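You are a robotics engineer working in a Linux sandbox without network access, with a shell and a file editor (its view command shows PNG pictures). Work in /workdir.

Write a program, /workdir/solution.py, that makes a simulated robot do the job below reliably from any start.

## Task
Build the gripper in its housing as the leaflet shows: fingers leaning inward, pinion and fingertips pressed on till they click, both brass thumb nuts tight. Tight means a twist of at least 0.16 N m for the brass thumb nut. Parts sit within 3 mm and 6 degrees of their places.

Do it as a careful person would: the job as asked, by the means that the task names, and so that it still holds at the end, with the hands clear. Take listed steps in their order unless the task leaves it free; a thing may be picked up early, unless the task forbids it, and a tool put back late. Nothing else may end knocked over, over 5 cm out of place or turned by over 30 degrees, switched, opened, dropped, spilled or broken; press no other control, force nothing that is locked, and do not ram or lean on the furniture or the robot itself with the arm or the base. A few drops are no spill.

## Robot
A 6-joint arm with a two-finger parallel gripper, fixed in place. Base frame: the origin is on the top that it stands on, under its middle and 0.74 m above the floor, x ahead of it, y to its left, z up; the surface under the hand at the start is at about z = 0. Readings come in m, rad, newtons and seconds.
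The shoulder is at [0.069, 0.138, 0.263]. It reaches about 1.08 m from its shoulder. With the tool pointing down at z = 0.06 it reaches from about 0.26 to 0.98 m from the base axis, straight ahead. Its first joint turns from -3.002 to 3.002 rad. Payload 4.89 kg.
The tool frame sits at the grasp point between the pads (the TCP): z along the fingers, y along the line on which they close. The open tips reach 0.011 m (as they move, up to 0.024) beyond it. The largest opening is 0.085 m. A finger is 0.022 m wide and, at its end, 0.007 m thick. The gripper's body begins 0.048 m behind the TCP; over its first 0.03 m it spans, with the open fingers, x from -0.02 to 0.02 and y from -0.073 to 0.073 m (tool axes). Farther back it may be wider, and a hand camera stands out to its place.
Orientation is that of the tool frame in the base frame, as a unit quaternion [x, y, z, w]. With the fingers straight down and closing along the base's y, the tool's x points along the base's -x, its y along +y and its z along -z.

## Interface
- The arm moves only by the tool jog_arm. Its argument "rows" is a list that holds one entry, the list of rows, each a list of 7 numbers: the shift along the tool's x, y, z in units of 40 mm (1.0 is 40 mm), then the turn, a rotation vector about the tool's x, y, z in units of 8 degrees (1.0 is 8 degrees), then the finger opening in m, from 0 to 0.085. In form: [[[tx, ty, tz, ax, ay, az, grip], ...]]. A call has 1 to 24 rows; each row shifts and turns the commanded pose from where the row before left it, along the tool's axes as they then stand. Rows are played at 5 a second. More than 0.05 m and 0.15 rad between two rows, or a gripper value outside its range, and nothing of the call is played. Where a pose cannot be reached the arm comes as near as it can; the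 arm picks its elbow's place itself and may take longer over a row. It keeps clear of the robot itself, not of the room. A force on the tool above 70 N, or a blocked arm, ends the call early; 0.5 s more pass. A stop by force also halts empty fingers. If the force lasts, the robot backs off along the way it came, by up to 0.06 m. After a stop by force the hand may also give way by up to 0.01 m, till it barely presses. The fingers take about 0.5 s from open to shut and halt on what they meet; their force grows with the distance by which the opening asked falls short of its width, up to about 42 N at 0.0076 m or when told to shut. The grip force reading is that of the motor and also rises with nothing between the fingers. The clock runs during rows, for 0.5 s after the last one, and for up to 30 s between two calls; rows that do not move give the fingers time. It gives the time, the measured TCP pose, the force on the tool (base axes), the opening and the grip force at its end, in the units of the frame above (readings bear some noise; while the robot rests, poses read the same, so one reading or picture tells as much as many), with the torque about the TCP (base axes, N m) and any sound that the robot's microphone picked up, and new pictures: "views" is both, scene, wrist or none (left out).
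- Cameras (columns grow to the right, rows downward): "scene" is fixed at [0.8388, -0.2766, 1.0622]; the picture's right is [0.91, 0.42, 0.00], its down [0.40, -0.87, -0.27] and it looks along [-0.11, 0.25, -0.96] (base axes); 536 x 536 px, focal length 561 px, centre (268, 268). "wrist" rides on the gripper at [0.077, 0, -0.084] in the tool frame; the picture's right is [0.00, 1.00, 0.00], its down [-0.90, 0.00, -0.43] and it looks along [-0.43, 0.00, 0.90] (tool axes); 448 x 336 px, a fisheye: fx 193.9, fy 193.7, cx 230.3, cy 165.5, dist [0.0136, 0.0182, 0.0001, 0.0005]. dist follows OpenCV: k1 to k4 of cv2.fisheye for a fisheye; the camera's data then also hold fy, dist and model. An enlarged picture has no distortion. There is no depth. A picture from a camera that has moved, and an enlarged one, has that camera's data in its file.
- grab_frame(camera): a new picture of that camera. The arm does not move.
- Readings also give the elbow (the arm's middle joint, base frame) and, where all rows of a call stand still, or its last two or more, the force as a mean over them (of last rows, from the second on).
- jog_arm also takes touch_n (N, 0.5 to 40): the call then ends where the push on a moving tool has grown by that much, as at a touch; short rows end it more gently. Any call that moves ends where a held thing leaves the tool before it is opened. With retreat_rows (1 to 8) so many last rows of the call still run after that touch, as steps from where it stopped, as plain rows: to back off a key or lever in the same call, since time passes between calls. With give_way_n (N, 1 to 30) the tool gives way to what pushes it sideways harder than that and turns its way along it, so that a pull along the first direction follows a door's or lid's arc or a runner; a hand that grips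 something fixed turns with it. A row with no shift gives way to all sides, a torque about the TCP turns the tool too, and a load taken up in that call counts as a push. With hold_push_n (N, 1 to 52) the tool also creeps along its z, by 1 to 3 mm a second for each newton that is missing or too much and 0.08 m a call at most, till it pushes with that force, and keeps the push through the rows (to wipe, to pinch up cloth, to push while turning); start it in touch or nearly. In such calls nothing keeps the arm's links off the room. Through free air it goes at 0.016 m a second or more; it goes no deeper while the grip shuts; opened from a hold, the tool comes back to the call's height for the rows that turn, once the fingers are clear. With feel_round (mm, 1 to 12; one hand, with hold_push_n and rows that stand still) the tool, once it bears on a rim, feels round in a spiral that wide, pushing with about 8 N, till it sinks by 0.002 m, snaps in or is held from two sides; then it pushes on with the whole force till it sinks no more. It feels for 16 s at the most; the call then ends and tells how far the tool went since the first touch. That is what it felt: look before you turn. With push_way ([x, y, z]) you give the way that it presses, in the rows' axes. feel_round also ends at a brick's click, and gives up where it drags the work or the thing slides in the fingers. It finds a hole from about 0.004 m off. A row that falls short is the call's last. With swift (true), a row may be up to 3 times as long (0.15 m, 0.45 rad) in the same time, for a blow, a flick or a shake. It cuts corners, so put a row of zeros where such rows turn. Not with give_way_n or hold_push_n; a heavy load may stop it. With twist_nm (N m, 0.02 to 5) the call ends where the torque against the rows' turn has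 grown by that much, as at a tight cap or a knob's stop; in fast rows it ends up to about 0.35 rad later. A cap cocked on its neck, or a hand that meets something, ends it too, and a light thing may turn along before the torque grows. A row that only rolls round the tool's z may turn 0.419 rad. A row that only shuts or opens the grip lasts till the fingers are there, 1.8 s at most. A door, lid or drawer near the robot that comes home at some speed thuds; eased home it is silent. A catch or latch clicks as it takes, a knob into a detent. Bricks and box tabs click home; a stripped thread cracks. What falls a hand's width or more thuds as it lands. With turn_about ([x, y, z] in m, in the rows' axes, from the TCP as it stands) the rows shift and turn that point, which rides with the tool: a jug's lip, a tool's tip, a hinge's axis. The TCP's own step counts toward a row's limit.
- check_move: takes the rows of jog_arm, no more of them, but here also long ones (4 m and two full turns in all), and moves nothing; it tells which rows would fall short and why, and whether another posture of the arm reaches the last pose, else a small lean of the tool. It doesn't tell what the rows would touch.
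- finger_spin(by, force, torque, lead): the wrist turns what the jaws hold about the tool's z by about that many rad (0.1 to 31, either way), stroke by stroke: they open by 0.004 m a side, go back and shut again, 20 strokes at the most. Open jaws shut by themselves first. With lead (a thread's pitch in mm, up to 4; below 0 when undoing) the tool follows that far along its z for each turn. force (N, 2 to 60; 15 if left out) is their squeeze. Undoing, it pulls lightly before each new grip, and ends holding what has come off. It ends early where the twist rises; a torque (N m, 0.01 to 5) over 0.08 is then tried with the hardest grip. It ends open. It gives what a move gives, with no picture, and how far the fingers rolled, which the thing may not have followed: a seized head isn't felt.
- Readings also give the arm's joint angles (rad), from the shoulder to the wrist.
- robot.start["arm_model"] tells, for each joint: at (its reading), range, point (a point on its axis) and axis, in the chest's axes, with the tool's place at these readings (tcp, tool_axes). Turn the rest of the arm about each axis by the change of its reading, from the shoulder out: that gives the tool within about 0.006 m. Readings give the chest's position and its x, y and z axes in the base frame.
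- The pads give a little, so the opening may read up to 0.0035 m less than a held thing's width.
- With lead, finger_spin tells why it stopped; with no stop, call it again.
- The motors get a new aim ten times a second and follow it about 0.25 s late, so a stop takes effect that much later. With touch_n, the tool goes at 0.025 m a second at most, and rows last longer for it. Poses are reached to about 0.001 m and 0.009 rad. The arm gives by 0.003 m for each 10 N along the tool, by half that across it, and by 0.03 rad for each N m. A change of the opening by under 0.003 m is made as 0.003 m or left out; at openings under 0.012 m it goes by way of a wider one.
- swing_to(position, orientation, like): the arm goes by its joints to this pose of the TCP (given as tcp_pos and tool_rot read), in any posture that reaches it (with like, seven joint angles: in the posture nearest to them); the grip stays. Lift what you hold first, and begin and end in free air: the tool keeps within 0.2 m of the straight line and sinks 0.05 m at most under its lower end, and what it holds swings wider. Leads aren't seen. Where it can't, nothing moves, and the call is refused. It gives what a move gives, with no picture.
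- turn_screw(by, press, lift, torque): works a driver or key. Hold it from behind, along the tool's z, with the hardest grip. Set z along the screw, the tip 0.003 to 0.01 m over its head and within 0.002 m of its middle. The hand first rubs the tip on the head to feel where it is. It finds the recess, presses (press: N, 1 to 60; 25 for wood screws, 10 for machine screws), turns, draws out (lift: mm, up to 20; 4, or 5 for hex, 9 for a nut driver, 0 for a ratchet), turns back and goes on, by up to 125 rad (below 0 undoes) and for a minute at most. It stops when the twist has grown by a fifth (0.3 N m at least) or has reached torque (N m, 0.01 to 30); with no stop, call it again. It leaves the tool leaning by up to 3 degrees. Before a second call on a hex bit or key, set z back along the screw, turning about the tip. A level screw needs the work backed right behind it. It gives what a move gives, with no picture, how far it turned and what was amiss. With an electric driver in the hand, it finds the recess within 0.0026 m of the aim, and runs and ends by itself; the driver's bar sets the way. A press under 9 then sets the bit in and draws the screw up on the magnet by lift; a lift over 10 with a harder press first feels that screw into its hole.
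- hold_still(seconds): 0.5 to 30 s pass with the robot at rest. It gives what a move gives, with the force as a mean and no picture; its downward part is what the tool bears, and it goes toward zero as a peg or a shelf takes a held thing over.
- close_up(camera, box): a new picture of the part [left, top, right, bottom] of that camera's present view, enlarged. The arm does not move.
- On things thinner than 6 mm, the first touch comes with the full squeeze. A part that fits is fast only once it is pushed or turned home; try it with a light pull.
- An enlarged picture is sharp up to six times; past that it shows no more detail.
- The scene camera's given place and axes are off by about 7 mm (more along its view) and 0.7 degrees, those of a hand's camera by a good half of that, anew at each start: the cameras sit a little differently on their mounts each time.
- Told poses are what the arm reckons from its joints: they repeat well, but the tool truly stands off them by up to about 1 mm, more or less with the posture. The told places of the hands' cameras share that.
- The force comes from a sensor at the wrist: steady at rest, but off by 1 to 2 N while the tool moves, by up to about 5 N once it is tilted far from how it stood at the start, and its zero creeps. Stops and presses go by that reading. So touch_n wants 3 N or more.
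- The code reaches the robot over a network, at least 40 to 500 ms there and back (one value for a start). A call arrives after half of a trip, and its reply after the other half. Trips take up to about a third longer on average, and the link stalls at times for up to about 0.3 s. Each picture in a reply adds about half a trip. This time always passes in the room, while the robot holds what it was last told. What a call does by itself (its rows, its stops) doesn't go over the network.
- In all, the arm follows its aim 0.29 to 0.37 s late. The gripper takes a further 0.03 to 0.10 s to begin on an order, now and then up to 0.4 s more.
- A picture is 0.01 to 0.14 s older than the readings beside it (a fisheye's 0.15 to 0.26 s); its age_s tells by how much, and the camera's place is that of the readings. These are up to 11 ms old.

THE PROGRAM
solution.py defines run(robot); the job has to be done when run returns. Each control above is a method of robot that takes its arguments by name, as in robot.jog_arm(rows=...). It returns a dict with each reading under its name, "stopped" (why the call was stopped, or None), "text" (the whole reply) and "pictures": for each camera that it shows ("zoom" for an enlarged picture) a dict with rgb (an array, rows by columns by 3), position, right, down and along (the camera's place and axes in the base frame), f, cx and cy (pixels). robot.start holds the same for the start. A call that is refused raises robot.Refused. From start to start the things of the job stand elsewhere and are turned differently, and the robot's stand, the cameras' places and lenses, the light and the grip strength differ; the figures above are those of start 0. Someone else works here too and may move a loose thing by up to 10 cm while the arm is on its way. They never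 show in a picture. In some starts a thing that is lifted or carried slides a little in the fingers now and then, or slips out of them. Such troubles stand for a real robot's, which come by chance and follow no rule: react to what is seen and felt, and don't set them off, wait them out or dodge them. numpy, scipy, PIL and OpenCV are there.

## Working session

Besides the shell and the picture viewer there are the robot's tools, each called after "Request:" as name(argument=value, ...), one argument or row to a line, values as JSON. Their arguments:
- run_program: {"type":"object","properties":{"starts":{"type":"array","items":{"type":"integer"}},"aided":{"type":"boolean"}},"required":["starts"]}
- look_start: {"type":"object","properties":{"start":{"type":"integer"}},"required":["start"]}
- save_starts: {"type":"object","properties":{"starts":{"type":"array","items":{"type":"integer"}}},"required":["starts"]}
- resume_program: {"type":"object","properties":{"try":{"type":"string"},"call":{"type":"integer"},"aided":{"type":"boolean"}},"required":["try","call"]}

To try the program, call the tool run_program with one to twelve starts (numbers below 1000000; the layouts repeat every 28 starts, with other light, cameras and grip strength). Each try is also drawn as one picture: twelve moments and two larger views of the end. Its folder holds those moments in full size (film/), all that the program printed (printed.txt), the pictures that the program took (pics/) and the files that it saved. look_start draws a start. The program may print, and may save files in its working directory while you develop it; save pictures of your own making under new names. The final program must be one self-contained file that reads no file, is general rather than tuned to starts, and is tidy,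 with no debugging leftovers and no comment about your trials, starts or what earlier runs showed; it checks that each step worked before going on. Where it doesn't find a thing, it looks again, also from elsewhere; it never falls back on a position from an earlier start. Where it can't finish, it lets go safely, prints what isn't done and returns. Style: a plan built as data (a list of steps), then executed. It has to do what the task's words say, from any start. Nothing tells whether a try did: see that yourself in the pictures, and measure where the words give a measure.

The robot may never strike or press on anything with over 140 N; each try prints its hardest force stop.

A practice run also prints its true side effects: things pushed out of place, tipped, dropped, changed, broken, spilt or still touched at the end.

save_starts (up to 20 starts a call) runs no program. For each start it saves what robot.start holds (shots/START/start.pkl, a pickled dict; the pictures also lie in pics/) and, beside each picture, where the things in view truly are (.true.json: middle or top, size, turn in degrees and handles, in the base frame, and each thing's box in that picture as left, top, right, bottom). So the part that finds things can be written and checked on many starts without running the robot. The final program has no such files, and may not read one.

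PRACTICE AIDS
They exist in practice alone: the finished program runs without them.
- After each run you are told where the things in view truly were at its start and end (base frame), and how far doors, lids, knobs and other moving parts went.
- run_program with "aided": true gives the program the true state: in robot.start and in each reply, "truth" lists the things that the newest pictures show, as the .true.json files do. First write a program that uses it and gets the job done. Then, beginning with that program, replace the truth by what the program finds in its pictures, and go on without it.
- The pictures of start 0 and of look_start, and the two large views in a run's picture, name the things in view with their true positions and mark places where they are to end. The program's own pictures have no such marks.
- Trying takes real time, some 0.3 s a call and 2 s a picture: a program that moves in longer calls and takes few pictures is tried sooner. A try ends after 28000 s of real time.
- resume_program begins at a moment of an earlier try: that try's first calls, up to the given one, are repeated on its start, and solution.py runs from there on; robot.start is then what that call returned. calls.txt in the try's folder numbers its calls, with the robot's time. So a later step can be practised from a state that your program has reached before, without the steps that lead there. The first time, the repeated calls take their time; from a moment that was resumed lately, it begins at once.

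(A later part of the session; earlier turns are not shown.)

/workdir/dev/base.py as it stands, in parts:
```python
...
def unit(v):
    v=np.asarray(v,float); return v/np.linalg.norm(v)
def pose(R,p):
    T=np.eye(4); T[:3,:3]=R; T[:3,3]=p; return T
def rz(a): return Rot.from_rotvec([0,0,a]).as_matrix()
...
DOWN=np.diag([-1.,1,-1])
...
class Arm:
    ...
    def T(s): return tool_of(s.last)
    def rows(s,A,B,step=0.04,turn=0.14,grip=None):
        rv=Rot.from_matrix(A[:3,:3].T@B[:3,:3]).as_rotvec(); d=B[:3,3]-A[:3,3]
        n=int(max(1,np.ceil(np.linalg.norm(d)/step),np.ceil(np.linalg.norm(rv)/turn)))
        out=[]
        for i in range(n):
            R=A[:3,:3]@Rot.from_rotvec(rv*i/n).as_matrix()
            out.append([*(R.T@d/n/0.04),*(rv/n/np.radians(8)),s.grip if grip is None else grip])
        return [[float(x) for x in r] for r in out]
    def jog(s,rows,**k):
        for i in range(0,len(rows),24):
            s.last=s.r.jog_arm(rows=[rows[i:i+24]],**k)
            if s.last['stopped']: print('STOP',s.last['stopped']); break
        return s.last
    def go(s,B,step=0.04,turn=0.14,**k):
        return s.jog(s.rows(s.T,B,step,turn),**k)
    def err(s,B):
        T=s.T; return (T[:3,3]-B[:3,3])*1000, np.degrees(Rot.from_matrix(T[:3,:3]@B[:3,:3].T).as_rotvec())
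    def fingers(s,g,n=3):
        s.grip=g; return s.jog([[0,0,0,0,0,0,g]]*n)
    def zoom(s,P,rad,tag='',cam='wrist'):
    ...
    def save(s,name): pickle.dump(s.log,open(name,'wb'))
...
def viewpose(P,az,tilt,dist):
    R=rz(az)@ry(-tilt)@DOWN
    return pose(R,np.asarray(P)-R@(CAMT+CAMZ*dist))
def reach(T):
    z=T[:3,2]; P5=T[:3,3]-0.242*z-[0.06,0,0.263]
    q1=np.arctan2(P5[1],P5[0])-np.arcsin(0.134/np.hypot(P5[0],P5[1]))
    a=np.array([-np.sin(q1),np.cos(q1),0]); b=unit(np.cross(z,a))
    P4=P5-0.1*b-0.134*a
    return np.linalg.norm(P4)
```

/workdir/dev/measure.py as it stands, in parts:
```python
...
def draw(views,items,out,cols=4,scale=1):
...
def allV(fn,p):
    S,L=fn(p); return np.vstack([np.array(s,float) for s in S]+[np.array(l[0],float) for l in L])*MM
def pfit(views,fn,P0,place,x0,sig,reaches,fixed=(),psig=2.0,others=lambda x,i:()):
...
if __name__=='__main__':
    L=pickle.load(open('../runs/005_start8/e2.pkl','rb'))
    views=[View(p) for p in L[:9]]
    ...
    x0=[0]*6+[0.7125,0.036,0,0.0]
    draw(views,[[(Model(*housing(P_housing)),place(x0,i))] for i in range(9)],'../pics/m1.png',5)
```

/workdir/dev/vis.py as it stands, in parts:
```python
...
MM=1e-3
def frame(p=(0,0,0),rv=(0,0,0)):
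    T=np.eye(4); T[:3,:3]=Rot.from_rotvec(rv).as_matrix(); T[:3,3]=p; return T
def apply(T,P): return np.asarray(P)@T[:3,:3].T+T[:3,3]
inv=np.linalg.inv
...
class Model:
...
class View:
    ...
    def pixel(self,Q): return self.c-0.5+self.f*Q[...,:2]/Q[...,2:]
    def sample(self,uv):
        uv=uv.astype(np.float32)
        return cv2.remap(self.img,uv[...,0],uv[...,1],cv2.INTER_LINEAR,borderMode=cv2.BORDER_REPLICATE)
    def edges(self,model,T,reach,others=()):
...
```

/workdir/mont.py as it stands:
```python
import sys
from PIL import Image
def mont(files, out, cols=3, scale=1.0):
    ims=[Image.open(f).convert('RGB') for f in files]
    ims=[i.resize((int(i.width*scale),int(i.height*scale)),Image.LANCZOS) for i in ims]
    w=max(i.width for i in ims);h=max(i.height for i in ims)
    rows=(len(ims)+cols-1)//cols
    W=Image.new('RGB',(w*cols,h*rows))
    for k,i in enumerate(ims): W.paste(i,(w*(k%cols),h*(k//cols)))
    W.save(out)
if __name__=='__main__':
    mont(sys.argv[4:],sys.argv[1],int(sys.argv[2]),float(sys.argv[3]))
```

View /workdir/pics/m1.png

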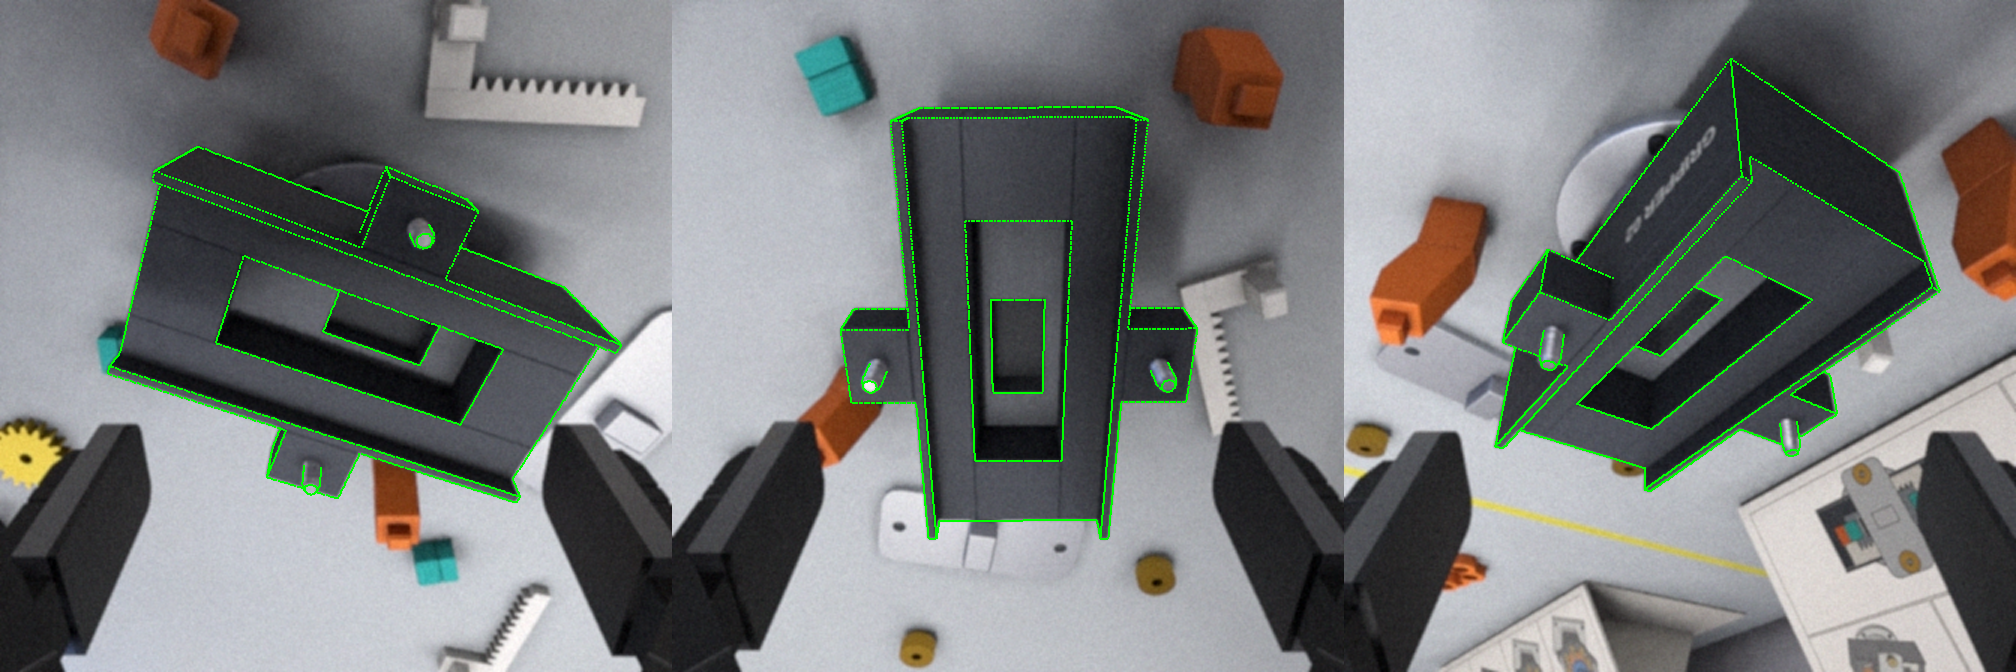

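```bash
cd /workdir/dev; cat > m2.py <<'EOF'
from measure import *
L=pickle.load(open('../runs/005_start8/e2.pkl','rb'))
xh,_=pickle.load(open('h8.pkl','rb')); X=frame(xh[:3],xh[3:6])
LIE=frame((0,0,0.0079),(0,-np.pi/2,0))
jobs={'servo':(servo,P_servo,range(9,15),(0.573,-0.185,-48),np.eye(4)),
'finger':(finger,P_finger,[15,16,17,18,20],(0.76,-0.048,-69),np.eye(4)),
'rack':(rack,P_rack,range(21,26),(0.873,-0.154,96),np.eye(4)),
'plate':(plate,P_plate,[26,28,29,30],(0.861,0.01,170),np.eye(4)),
'pinion':(pinion,P_pinion,[31,32,33,34,36],(0.588,-0.119,111),np.eye(4)),
'tip':(tip,P_tip,range(43,49),(0.625,-0.038,19),LIE),
'nut':(nut,P_nut,range(49,54),(0.887,0.11,0),np.eye(4))}
out={};vs=[];its=[]
for name,(fn,P0,idx,(cx,cy,yaw),B) in jobs.items():
    if len(sys.argv)>1 and name not in sys.argv[1:]: continue
    views=[View(L[i]) for i in idx]; n=len(views)
    place=lambda x,i:frame((x[4+2*i],x[5+2*i],0))@inv(views[i].told@X)@frame(x[:3],(0,0,x[3]))@B
    V=apply(B,allV(fn,P0)); c=(V.min(0)+V.max(0))/2; c[2]=0
    m=Model(*fn(P0)); best=None
    for dy in ([0,90,180,270] if name in('tip',) else [0,180] if name!='pinion' else [0,10]):
        a=np.radians(yaw+dy); x0=np.r_[np.array([cx,cy,0])-apply(frame(rv=(0,0,a)),c),a,np.zeros(2*n)]
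        sc=0
        for i,v in enumerate(views):
            o=v.edges(m,place(x0,i),12); sc+=np.mean(o[3]*np.exp(-(o[4]/6)**2))
        if best is None or sc>best[0]: best=(sc,x0,dy)
    x0=best[1]; print(name,'dyaw',best[2])
    x,P=pfit(views,fn,P0,place,x0,[.003,.003,.0005,.05]+[.0002]*(2*n),[(20,0),(14,0),(14,1),(14,1),(10,1),(10,1),(8,1),(6,1),(6,1),(4,1),(4,1),(3,1),(3,1)],psig=1.0)
    print(x[:3]*1000,np.degrees(x[3]),x[4:]*1000); print(P); out[name]=(x,P)
    m=Model(*fn(P))
    for i in (1,3): vs.append(views[i]); its.append([(m,place(x,i))])
draw(vs,its,'../pics/m1.png',4,1.2)
pickle.dump(out,open('parts8.pkl','wb'))
EOF
time python3 m2.py
```

```text
servo dyaw 0
inl 0.69 med 0.46 3416
[ 566.18 -176.73    0.9 ] -47.78928957108805 [-0.02  0.06  0.22 -0.04 -0.07 -0.24 -0.17 -0.11 -0.28  0.14  0.01  0.38]
{'x0': -9.75, 'x1': 29.65, 'w': 9.7, 'h': 35.42, 'br': 7.5, 'bz': 37.73, 'sr': 3.0, 'sz': 43.68, 'sc': 1.4, 'sr2': 2.26, 'r0': 9.89, 'r1': 26.22}
finger dyaw 0
inl 0.78 med 0.22 1468
[758.74 -43.64   0.12] -68.42093769944604 [-0.04  0.05 -0.17  0.2  -0.06 -0.11 -0.05 -0.21  0.03 -0.02]
{'a': 10.25, 'b': 9.31, 'r': 1.41, 'd': 9.82, 'z1': 27.96, 'z2': 56.66, 'a2': 8.32, 'b2': 9.71, 'pd': 10.01, 'pa': 3.98, 'pb': 5.08, 'z3': 64.54, 'c': 0.73, 'c2': 0.82}
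rack dyaw 0
inl 0.83 med 0.26 4449
[ 866.4  -186.96    0.76] 96.1040293857907 [ 0.02 -0.03 -0.06 -0.15 -0.1  -0.12  0.02  0.03 -0.07  0.35]
{'h': 8.17, 'a': 5.98, 'b': 4.99, 'x0': -7.89, 'x1': 74.51, 'y0': -30.73, 'y1': -20.34, 'ax': 7.97, 'ay': 9.97, 'z': 32.17, 'c': 2.1, 'c2': 1.12, 't0': 12.09, 'pitch': 6.25, 'w0': 2.27, 'w1': 0.72, 'ty': -16.13}
plate dyaw 0
inl 0.76 med 0.26 3030
[860.82  10.57  -0.19] 170.1091106089693 [-0.27  0.28 -0.04 -0.25 -0.13 -0.11  0.07  0.05]
{'W': 25.72, 'L': 56.5, 'r': 10.09, 'h': 6.11, 'kx': 12.04, 'ky': 7.9, 'kz': 17.36, 'sy': 45.84, 'hr': 3.75}
pinion dyaw 10
inl 0.91 med 0.19 3138
[ 587.62 -117.94    0.75] 121.51227258326915 [ 0.02  0.03  0.13 -0.15 -0.24 -0.02  0.08  0.01  0.03  0.3 ]
{'rr': 15.6, 'rp': 18.06, 'ro': 19.73, 'h': 8.95, 'w0': 1.75, 'w1': 1.3, 'w2': 0.53, 'bore': 3.32}
tip dyaw 180
inl 0.8 med 0.27 1550
[613.83 -41.04   0.81] 199.20786776537122 [ 0.1  -0.11 -0.15 -0.02  0.09 -0.1  -0.16  0.03 -0.17  0.1   0.    0.18]
{'a0': 7.85, 'b0': 9.28, 'a': 8.13, 'b': 9.47, 'r': 2.0, 'z1': 8.76, 'z2': 22.87, 'sa': 4.66, 'sb': 5.49}
nut dyaw 180
inl 0.79 med 0.4 1069
[886.86 111.12   0.73] 180.1875400801903 [ 0.04  0.29  0.1   0.09 -0.24 -0.18  0.14 -0.21  0.14  0.12]
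{'r': 10.85, 'z0': 4.24, 'h': 13.19, 'r0': 7.69, 'bore': 3.31}
real	0m9.785s
user	0m13.660s
sys	0m0.184s
```

View /workdir/pics/m1.png

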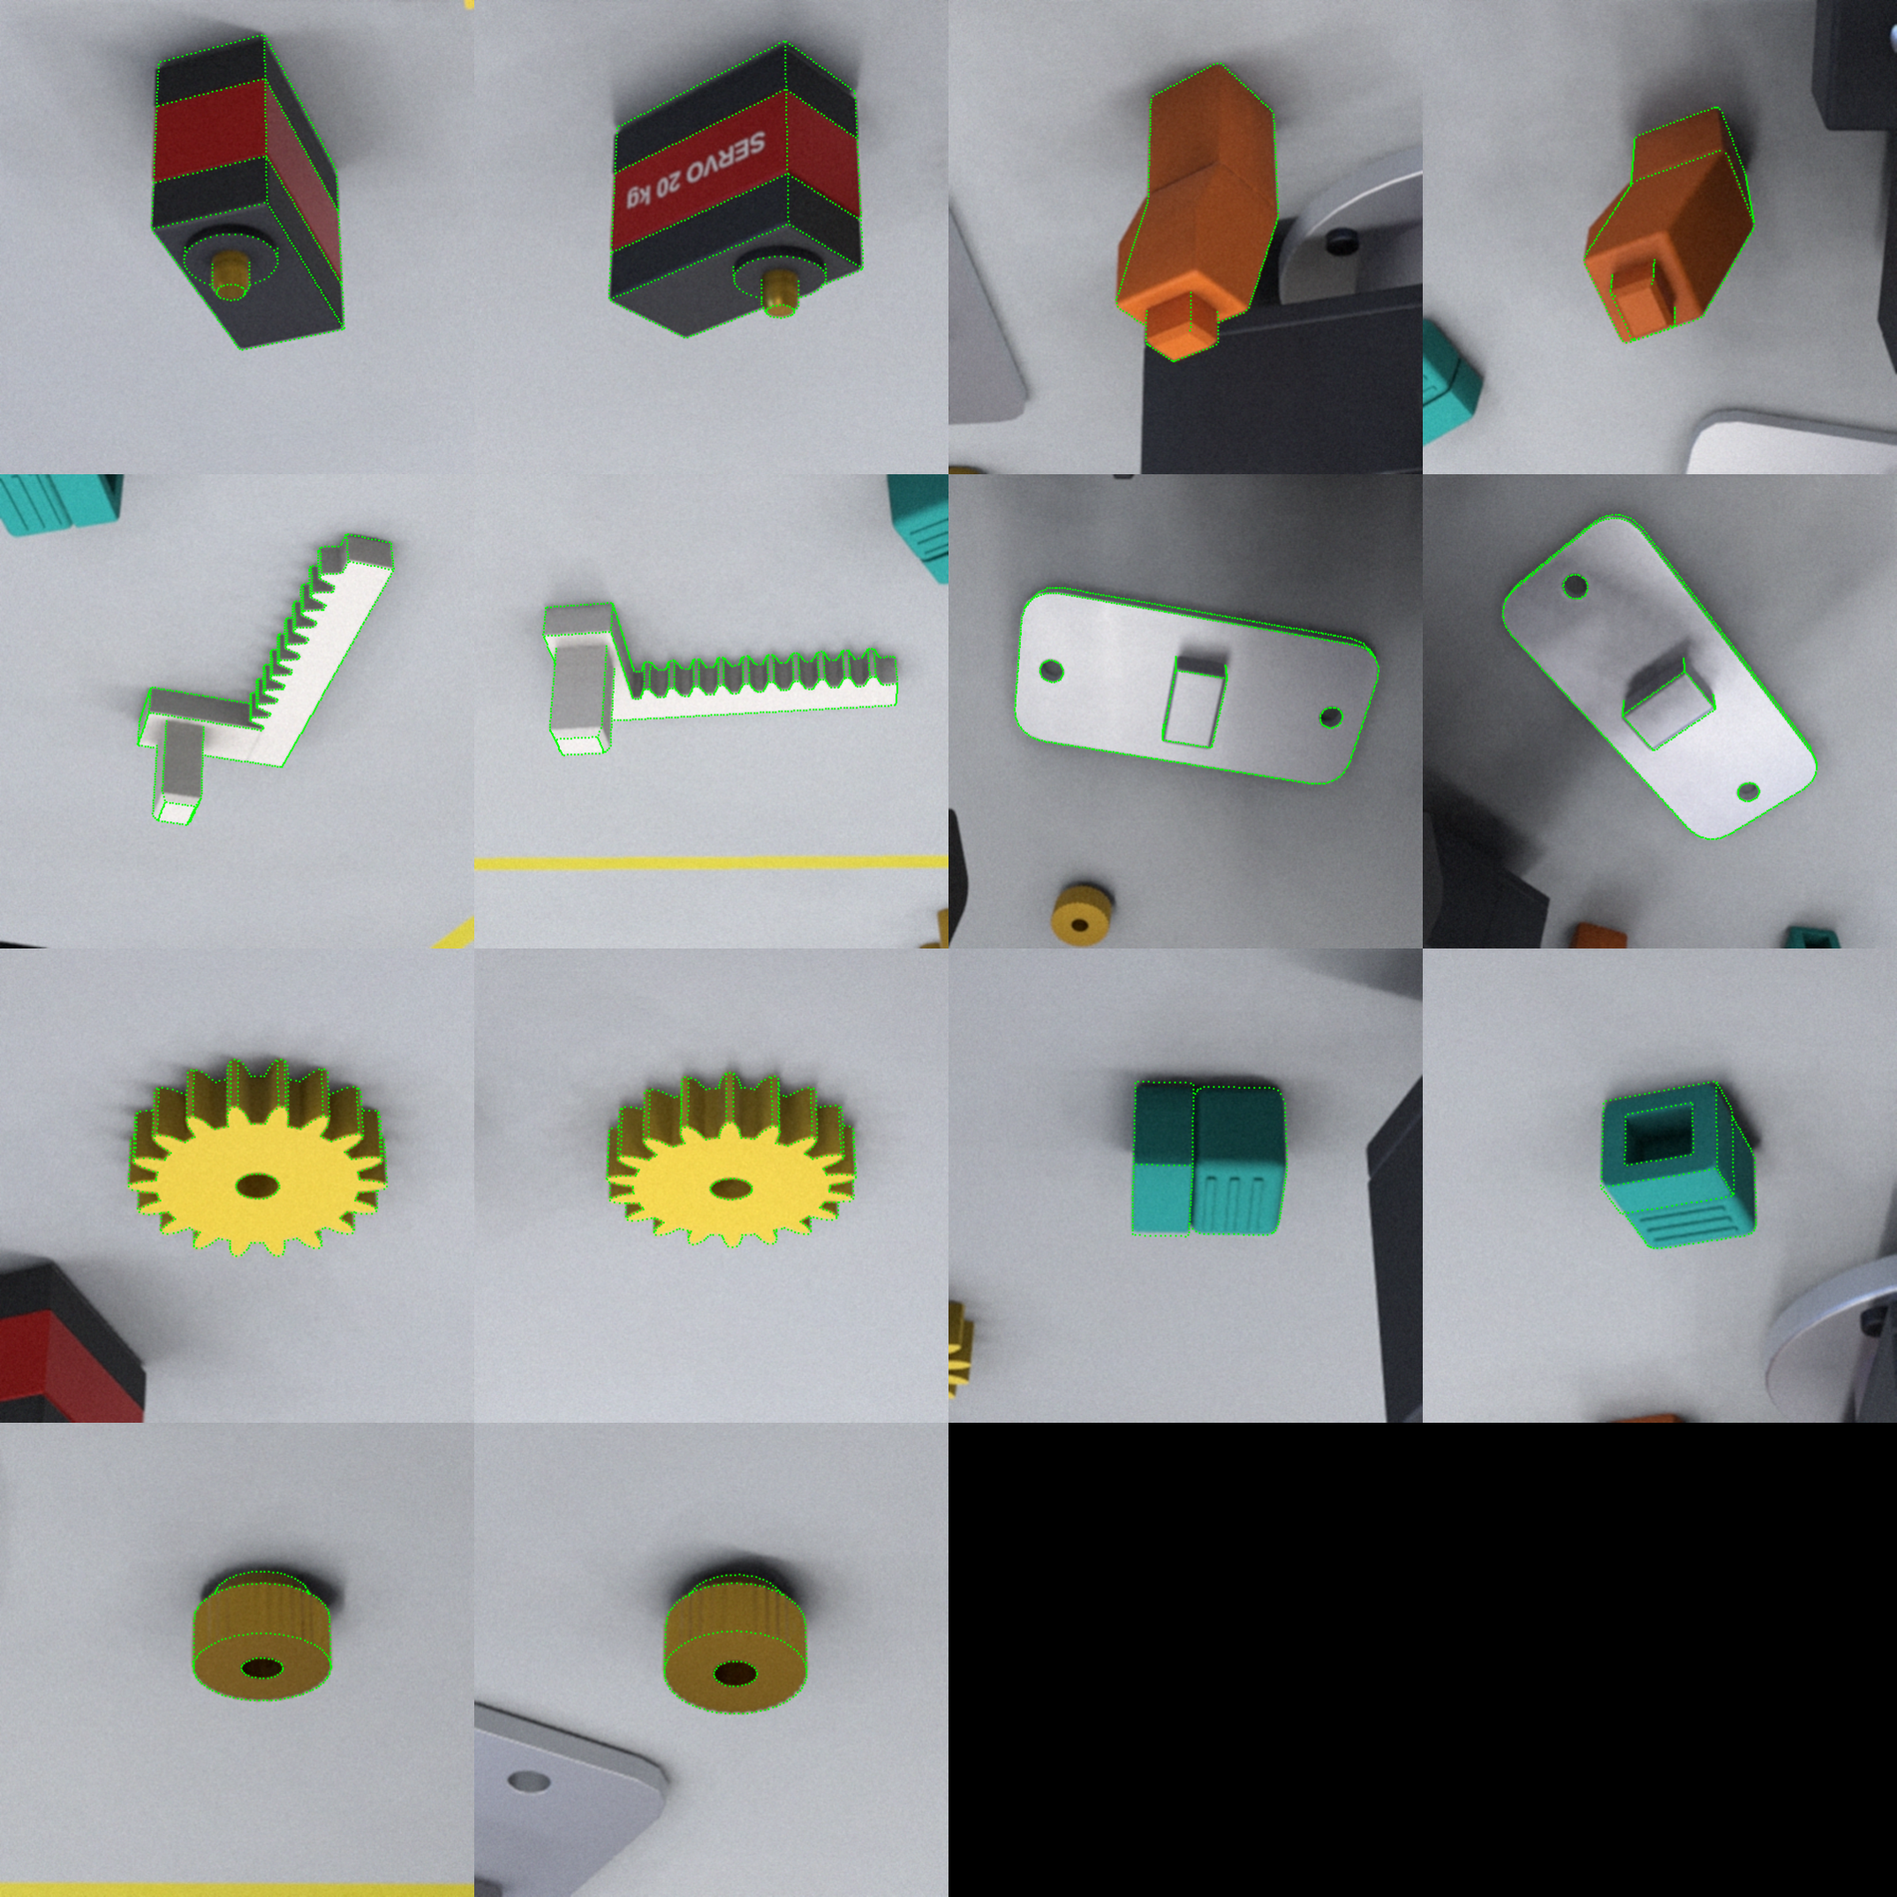

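```bash
cd /workdir; cat > dev/e3.py <<'EOF'
def run(robot):
    a=Arm(robot)
    def look(P,az,tilt,dist,rad,tag):
        B=viewpose(P,az,tilt,dist)
        print(B[:3,3],reach(B))
        a.jog(a.rows(a.T,B)+[[0]*6+[a.grip]]*4)
        a.zoom(P,rad,tag)
    a.go(pose(rz(1.57)@DOWN,[0.75,0.05,0.25]))
    def lf(u,v):
        return np.array([0.702+u,0.2325+v*0.45,v*0.893])
    look(lf(0.1,0.05),1.57,0.6,0.22,0.06,'top')
    look(lf(0.05,0.21),1.57,0.6,0.22,0.06,'s3')
    look(lf(0.15,0.21),1.57,0.6,0.22,0.06,'s4')
    look(lf(-0.1,0.05),1.57,0.6,0.22,0.06,'fin')
    a.save('e3.pkl')
EOF
cat dev/base.py dev/e3.py > solution.py
python3 -c "
import json
S=set()
for i in range(28):
    for x in json.load(open(f'shots/{i}/pics/000_scene.true.json'))['things']: S.add((x['name'],tuple(x['size']),x['tilt'],tuple(x['foot_top_z'])))
for s in sorted(S): print(s)"
```

```text
('brass thumb nut', (0.022, 0.022, 0.013), 0, (0.0, 0.013))
('cover plate', (0.052, 0.114, 0.017), 0, (0.0, 0.017))
('fingertip', (0.016, 0.019, 0.023), 90, (0.0, 0.016))
('gripper finger', (0.028, 0.019, 0.064), 0, (0.0, 0.064))
('leaflet', (0.42, 0.193, 0.265), 0, (0.0, 0.265))
('lobed disc', (0.061, 0.068, 0.02), 0, (0.0, 0.02))
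('pinion', (0.039, 0.04, 0.009), 0, (0.0, 0.009))
('roller', (0.013, 0.013, 0.016), 0, (0.0, 0.016))
('servo', (0.04, 0.02, 0.044), 0, (0.0, 0.044))
('toothed rack', (0.083, 0.041, 0.032), 0, (0.0, 0.032))
```

Request:
run_program(
  starts=[8],
)

```text
start 8: the program ran to its end; ended at 19 s after 9 calls; force stops 0; side effects: none; picture: runs/006_start8/film.png
truly, at the start (base frame, m): servo middle [0.573, -0.185, 0.022], turned -48.0 degrees; toothed rack middle [0.743, 0.135, 0.016], turned 19.0 degrees; gripper finger middle [0.76, -0.048, 0.032], turned -69.0 degrees; toothed rack middle [0.873, -0.154, 0.016], turned 96.0 degrees; gripper finger middle [0.625, 0.1, 0.032], turned -5.0 degrees; cover plate middle [0.861, 0.01, 0.009], turned 170.0 degrees; pinion middle [0.588, -0.119, 0.005], turned 111.0 degrees; fingertip middle [0.814, -0.11, 0.008], turned -147.0 degrees; fingertip middle [0.625, -0.038, 0.008], turned 19.0 degrees; brass thumb nut middle [0.887, 0.11, 0.007], turned -132.0 degrees; brass thumb nut middle [0.952, -0.032, 0.007], turned -110.0 degrees
truly, at the end (base frame, m): servo middle [0.573, -0.185, 0.022], turned -48.0 degrees; toothed rack middle [0.743, 0.135, 0.016], turned 19.0 degrees; gripper finger middle [0.76, -0.048, 0.032], turned -69.0 degrees; toothed rack middle [0.873, -0.154, 0.016], turned 96.0 degrees; gripper finger middle [0.625, 0.1, 0.032], turned -5.0 degrees; cover plate middle [0.861, 0.01, 0.009], turned 170.0 degrees; pinion middle [0.588, -0.119, 0.005], turned 111.0 degrees; fingertip middle [0.814, -0.11, 0.008], turned -147.0 degrees; fingertip middle [0.625, -0.038, 0.008], turned 19.0 degrees; brass thumb nut middle [0.887, 0.11, 0.007], turned -132.0 degrees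; brass thumb nut middle [0.952, -0.032, 0.007], turned -110.0 degrees; leaflet middle [0.701, 0.313, 0.133], turned -1.0 degrees
[0.8019 0.1758 0.1293] 0.6354636916713401
[0.7519 0.2478 0.2722] 0.6245633072685393
[0.8519 0.2478 0.2722] 0.7198729855154965
[0.6019 0.1758 0.1293] 0.43422394670836484
```

```bash
cd /workdir; python3 - <<'EOF'
import pickle,numpy as np,cv2
from PIL import Image
L=pickle.load(open('runs/006_start8/e3.pkl','rb'))
ims=[cv2.resize(p['rgb'][::-1,::-1],None,fx=1.7,fy=1.7,interpolation=cv2.INTER_CUBIC) for p in L]
Image.fromarray(np.vstack([np.hstack(ims[:2]),np.hstack(ims[2:])])).save('pics/m1.png')
EOF
```

```text
(no output)
```

View /workdir/pics/m1.png

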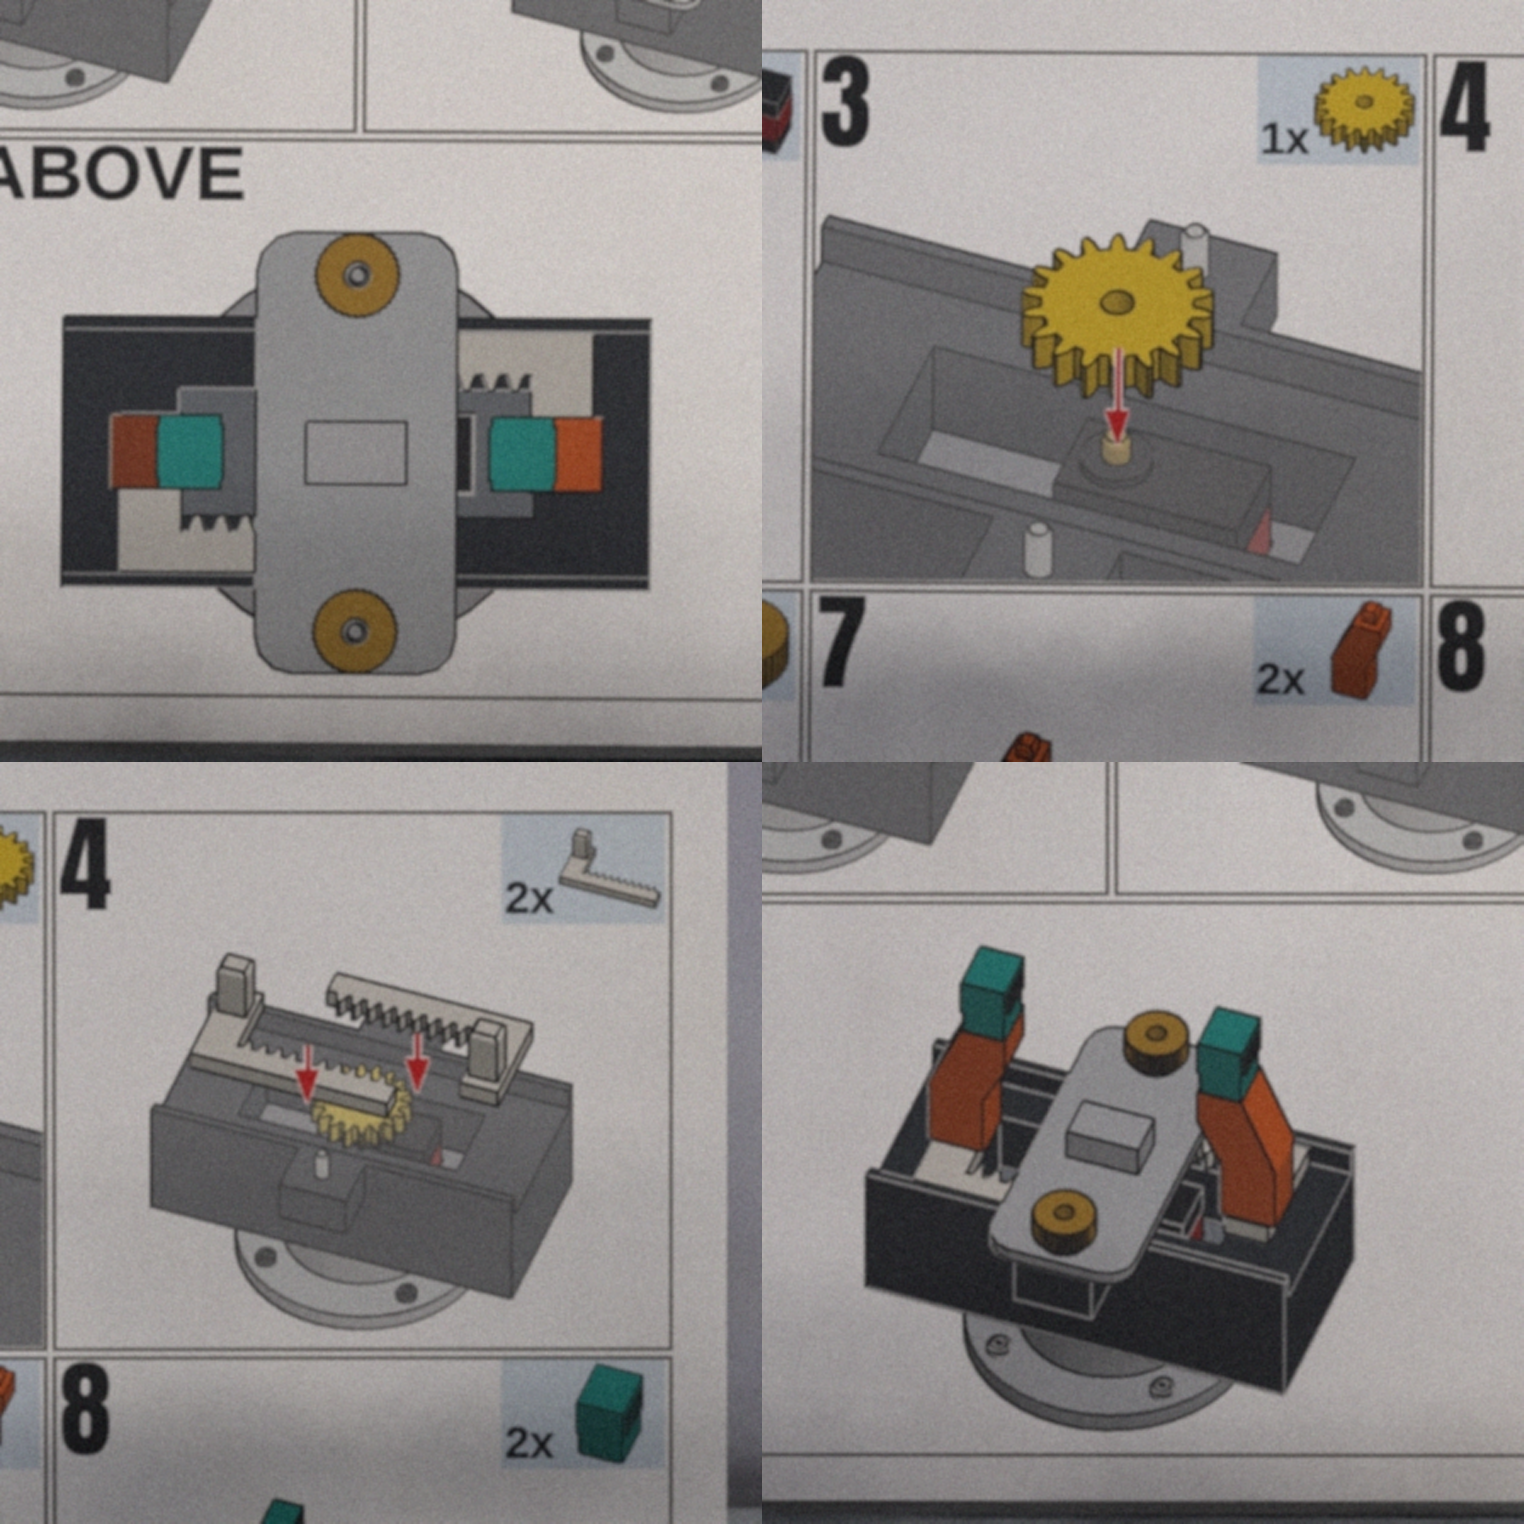

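```bash
cd /workdir
cat > dev/e4.py <<'EOF'
def run(robot):
    a=Arm(robot)
    sc=robot.start['pictures']['scene']; C=sc['position']
    P=C+sc['along']*0.5; print(P)
    zz=unit(np.cross([0,0,1],sc['along'])); zz=-zz if zz[0]<0 else zz
    for name,xx in(('x',-sc['along']),('y',np.cross(-sc['along'],zz))):
        xx=unit(xx); R=np.array([xx,np.cross(zz,xx),zz]).T
        B=pose(R,P+zz*0.06)
        a.last=robot.swing_to(position=list(B[:3,3]),orientation=list(Rot.from_matrix(R).as_quat()))
        a.fingers(0.085)
        print(a.last['text'])
        a.zoom(P-zz*0.04,0.16,name+'all','scene')
        for g in ([0.085,0.06,0.04,0.02,0.0] if name=='x' else [0.02]):
            a.fingers(g,5); print(g,a.last['finger_gap'],a.last['grasp_force'])
            a.zoom(P+zz*0.03,0.075,name,'scene')
            if name=='x': a.zoom(a.T[:3,3]+zz*0.005,0.055,'w')
    a.fingers(0.085)
    B=pose(DOWN,[0.6,-0.1,0.15])
    a.last=robot.swing_to(position=list(B[:3,3]),orientation=[0,1,0,0],like=robot.start['joint angles'])
    print('swing',a.err(B))
    for k in range(3):
        a.last=robot.hold_still(seconds=0.5); print('hold',a.err(B))
    for d in ([0.1,0,0],[0,0.1,0],[0,0,-0.05],[0.002,0,0],[-0.0005,0,0],[0,0.0003,0],[0,0,-0.001]):
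        B2=B.copy(); B2[:3,3]+=d
        a.jog(a.rows(B,B2)); B=B2; print(d,a.err(B),a.last['time_s'])
        a.last=robot.hold_still(seconds=0.5); print('   hold',a.err(B))
        a.jog([[0]*6+[a.grip]]*3); print('   zero',a.err(B))
    for k in range(4):
        a.go(B); print('corr',a.err(B))
    print(robot.check_move(rows=[[[-20,0,0,0,0,0,0.085]]]))
    a.save('e4.pkl')
EOF
cat dev/base.py dev/e4.py > solution.py
```

```text
(no output)
```

Request:
run_program(
  starts=[7],
)

```text
start 7: the program ran to its end; ended at 63 s after 54 calls; force stops 0; side effects: none; picture: runs/007_start7/film.png
truly, at the start (base frame, m): servo middle [0.549, -0.392, 0.022], turned 30.0 degrees; toothed rack middle [0.571, -0.615, 0.016], turned 139.0 degrees; gripper finger middle [0.594, -0.458, 0.032], turned 161.0 degrees; toothed rack middle [0.832, -0.61, 0.016], turned -152.0 degrees; gripper finger middle [0.504, -0.225, 0.032], turned -70.0 degrees; cover plate middle [0.726, -0.321, 0.009], turned -160.0 degrees; pinion middle [0.593, -0.214, 0.005], turned -159.0 degrees; fingertip middle [0.531, -0.315, 0.008], turned 80.0 degrees; fingertip middle [0.412, -0.339, 0.008], turned 29.0 degrees; brass thumb nut middle [0.633, -0.538, 0.007], turned -127.0 degrees; brass thumb nut middle [0.715, -0.658, 0.007], turned -118.0 degrees; leaflet middle [0.875, -0.241, 0.133], turned -45.0 degrees
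truly, at the end (base frame, m): servo middle [0.549, -0.392, 0.022], turned 30.0 degrees; toothed rack middle [0.571, -0.615, 0.016], turned 139.0 degrees; gripper finger middle [0.594, -0.458, 0.032], turned 161.0 degrees; toothed rack middle [0.832, -0.61, 0.016], turned -152.0 degrees; gripper finger middle [0.504, -0.225, 0.032], turned -70.0 degrees; cover plate middle [0.726, -0.321, 0.009], turned -160.0 degrees; pinion middle [0.593, -0.214, 0.005], turned -159.0 degrees; fingertip middle [0.531, -0.315, 0.008], turned 80.0 degrees; fingertip middle [0.412, -0.339, 0.008], turned 29.0 degrees; brass thumb nut middle [0.633, -0.538, 0.007], turned -127.0 degrees; brass thumb nut middle [0.715, -0.658, 0.007], turned -118.0 degrees; leaflet middle [0.876, -0.24, 0.133], turned -45.0 degrees
0, 1.0, 0.0], [0.0, 0.0, 1.0]]
0.02 0.02 0.1
swing (array([ 0. , -0.3,  0. ]), array([ 0.    , -0.1146,  0.    ]))
hold (array([ 0. , -0.3,  0.1]), array([ 0.    , -0.1146,  0.    ]))
hold (array([ 0. , -0.3,  0.1]), array([ 0.    , -0.1146,  0.    ]))
hold (array([ 0. , -0.3,  0.1]), array([ 0.    , -0.1146,  0.    ]))
[0.1, 0, 0] (array([0.7, 0.2, 0.3]), array([0.    , 0.1146, 0.    ])) 35.3
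   hold (array([0.4, 0.1, 0.3]), array([ 0.    , -0.1146,  0.    ]))
   zero (array([0.4, 0.1, 0.3]), array([ 0.    , -0.1146,  0.    ]))
[0, 0.1, 0] (array([ 0.2, -0. , -0.3]), array([-0.1146, -0.1146,  0.    ])) 39.2
   hold (array([ 0.2, -0.2, -0.3]), array([ 0.    , -0.1146,  0.    ]))
   zero (array([ 0.2, -0.2, -0.3]), array([ 0.    , -0.1146,  0.    ]))
[0, 0, -0.05] (array([ 0.2, -0.2,  0.3]), array([0., 0., 0.])) 42.9
   hold (array([ 0.2, -0.2,  0.4]), array([ 0.    , -0.1146,  0.    ]))
   zero (array([ 0.2, -0.2,  0.3]), array([ 0.    , -0.1146,  0.    ]))
[0.002, 0, 0] (array([-0.3, -0. ,  0.4]), array([0., 0., 0.])) 46.4
   hold (array([-0.2, -0. ,  0.4]), array([ 0.    , -0.1146,  0.    ]))
   zero (array([-0.2, -0. ,  0.4]), array([ 0.    , -0.1146,  0.    ]))
[-0.0005, 0, 0] (array([ 0.3, -0. ,  0.4]), array([ 0.    , -0.1146,  0.    ])) 49.8
   hold (array([ 0.3, -0. ,  0.4]), array([ 0.    , -0.1146,  0.    ]))
   zero (array([ 0.3, -0. ,  0.4]), array([ 0.    , -0.1146,  0.    ]))
[0, 0.0003, 0] (array([ 0.3, -0.3,  0.4]), array([ 0.    , -0.1146,  0.    ])) 53.3
   hold (array([ 0.3, -0.3,  0.4]), array([ 0.    , -0.1146,  0.    ]))
   zero (array([ 0.3, -0.3,  0.4]), array([ 0.    , -0.1146,  0.    ]))
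[0, 0, -0.001] (array([-0.5,  0.2,  0.3]), array([ 0.    , -0.1146,  0.    ])) 56.8
   hold (array([-0.5,  0.2,  0.3]), array([ 0.    , -0.1146,  0.    ]))
   zero (array([-0.5,  0.2,  0.3]), array([ 0.    , -0.1146,  0.    ]))
corr (array([ 0.4, -0.5,  0.1]), array([ 0.    , -0.1146,  0.    ]))
corr (array([-0.3,  0.1, -0.7]), array([ 0.    , -0.1146,  0.    ]))
corr (array([-0.3,  0.1,  0.6]), array([ 0.    , -0.1146,  0.    ]))
corr (array([ 0.4, -0.3, -0.6]), array([0.    , 0.4584, 0.    ]))
{'stopped': None, 'text': 'would fall short: row 1 (row 1: joint 3 at its end (1 is at the shoulder); short by 0.52 m and 0.0 rad; no clear posture reaches the last pose from here)', 'would fall short': 'row 1 (row 1: joint 3 at its end (1 is at the shoulder); short by 0.52 m and 0.0 rad; no clear posture reaches the last pose from here)', 'pictures': {}}
```

```bash
cd /workdir; grep -v "^chest\|^elbow\|^torque" runs/007_start7/printed.txt | head -20 | cut -c1-200; python3 - <<'EOF'
import pickle,numpy as np,cv2
from PIL import Image
L=pickle.load(open('runs/007_start7/e4.pkl','rb'))
print([(i,p['tag'],p['gap']) for i,p in enumerate(L)])
import sys; sys.path.insert(0,'dev')
from vis import *
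def grid(p,axis,ext,res):
    # rectify onto tool plane (axis: 1 -> y-z plane, 0 -> x-z plane)
    v=View(p); T=inv(v.told)@p['T']
    (a0,a1,z0,z1)=ext
    A,Z=np.meshgrid(np.arange(a0,a1,res),np.arange(z0,z1,res))
    P=np.zeros(A.shape+(3,)); P[...,axis]=A*MM; P[...,2]=Z*MM
    im=v.sample(v.pixel(apply(T,P))); im=(255*(im/255)**0.6).astype(np.uint8).copy()
    st=10 if res<0.3 else 20
    for a in range(a0,a1,st):
        for z in range(z0,z1,st):
            cv2.circle(im,(int((a-a0)/res),int((z-z0)/res)),1,(255,0,0) if a and z else (0,0,255),-1)
    return im
top=[grid(L[0],1,(-120,120,-220,40),0.45),grid(L[11],0,(-120,120,-220,40),0.45)]
mid=[grid(L[i],1,(-80,80,-80,40),0.28) for i in(1,5,9)]+[grid(L[12],0,(-80,80,-80,40),0.28)]
W=Image.new('RGB',(1720,1450))
W.paste(Image.fromarray(top[0]),(0,0));W.paste(Image.fromarray(top[1]),(540,0));W.paste(Image.fromarray(mid[3]),(1100,0))
for k in range(3): W.paste(Image.fromarray(mid[k]),(572*k,580))
for k,i in enumerate((2,6,10)): W.paste(Image.fromarray((255*(L[i]['rgb']/255)**0.6).astype(np.uint8)),(572*k,1010))
W.save('pics/m1.png')
EOF
```

```text
[ 0.5052 -0.5445  0.5253]
time_s: 5.3
tcp_pos: [0.548, -0.5865, 0.5257]
tool_rot: [0.613, -0.351, 0.684, 0.181]
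force: [0.6, -2.2, 2.5]
mean force: [0.48, -2.19, 2.61]
finger_gap: 0.0851
grasp_force: 0.1
joint angles: [-1.182, 0.276, 0.0, 1.414, 0.12, -1.169, 0.262]
joints allow a turn about the tool's z of: [2.793, -3.316]
0.085 0.0851 0.1
0.06 0.06 0.1
0.04 0.04 0.0
0.02 0.02 0.1
0.0 0.0 32.4
time_s: 22.1
tcp_pos: [0.5479, -0.5866, 0.5252]
tool_rot: [0.683, 0.184, 0.355, 0.611]
force: [0.8, -2.4, 2.5]
mean force: [0.67, -2.32, 2.55]
[(0, 'xall', 0.0851), (1, 'x', 0.0851), (2, 'w', 0.0851), (3, 'x', 0.06), (4, 'w', 0.06), (5, 'x', 0.04), (6, 'w', 0.04), (7, 'x', 0.02), (8, 'w', 0.02), (9, 'x', 0.0), (10, 'w', 0.0), (11, 'yall', 0.0851), (12, 'y', 0.02)]
```

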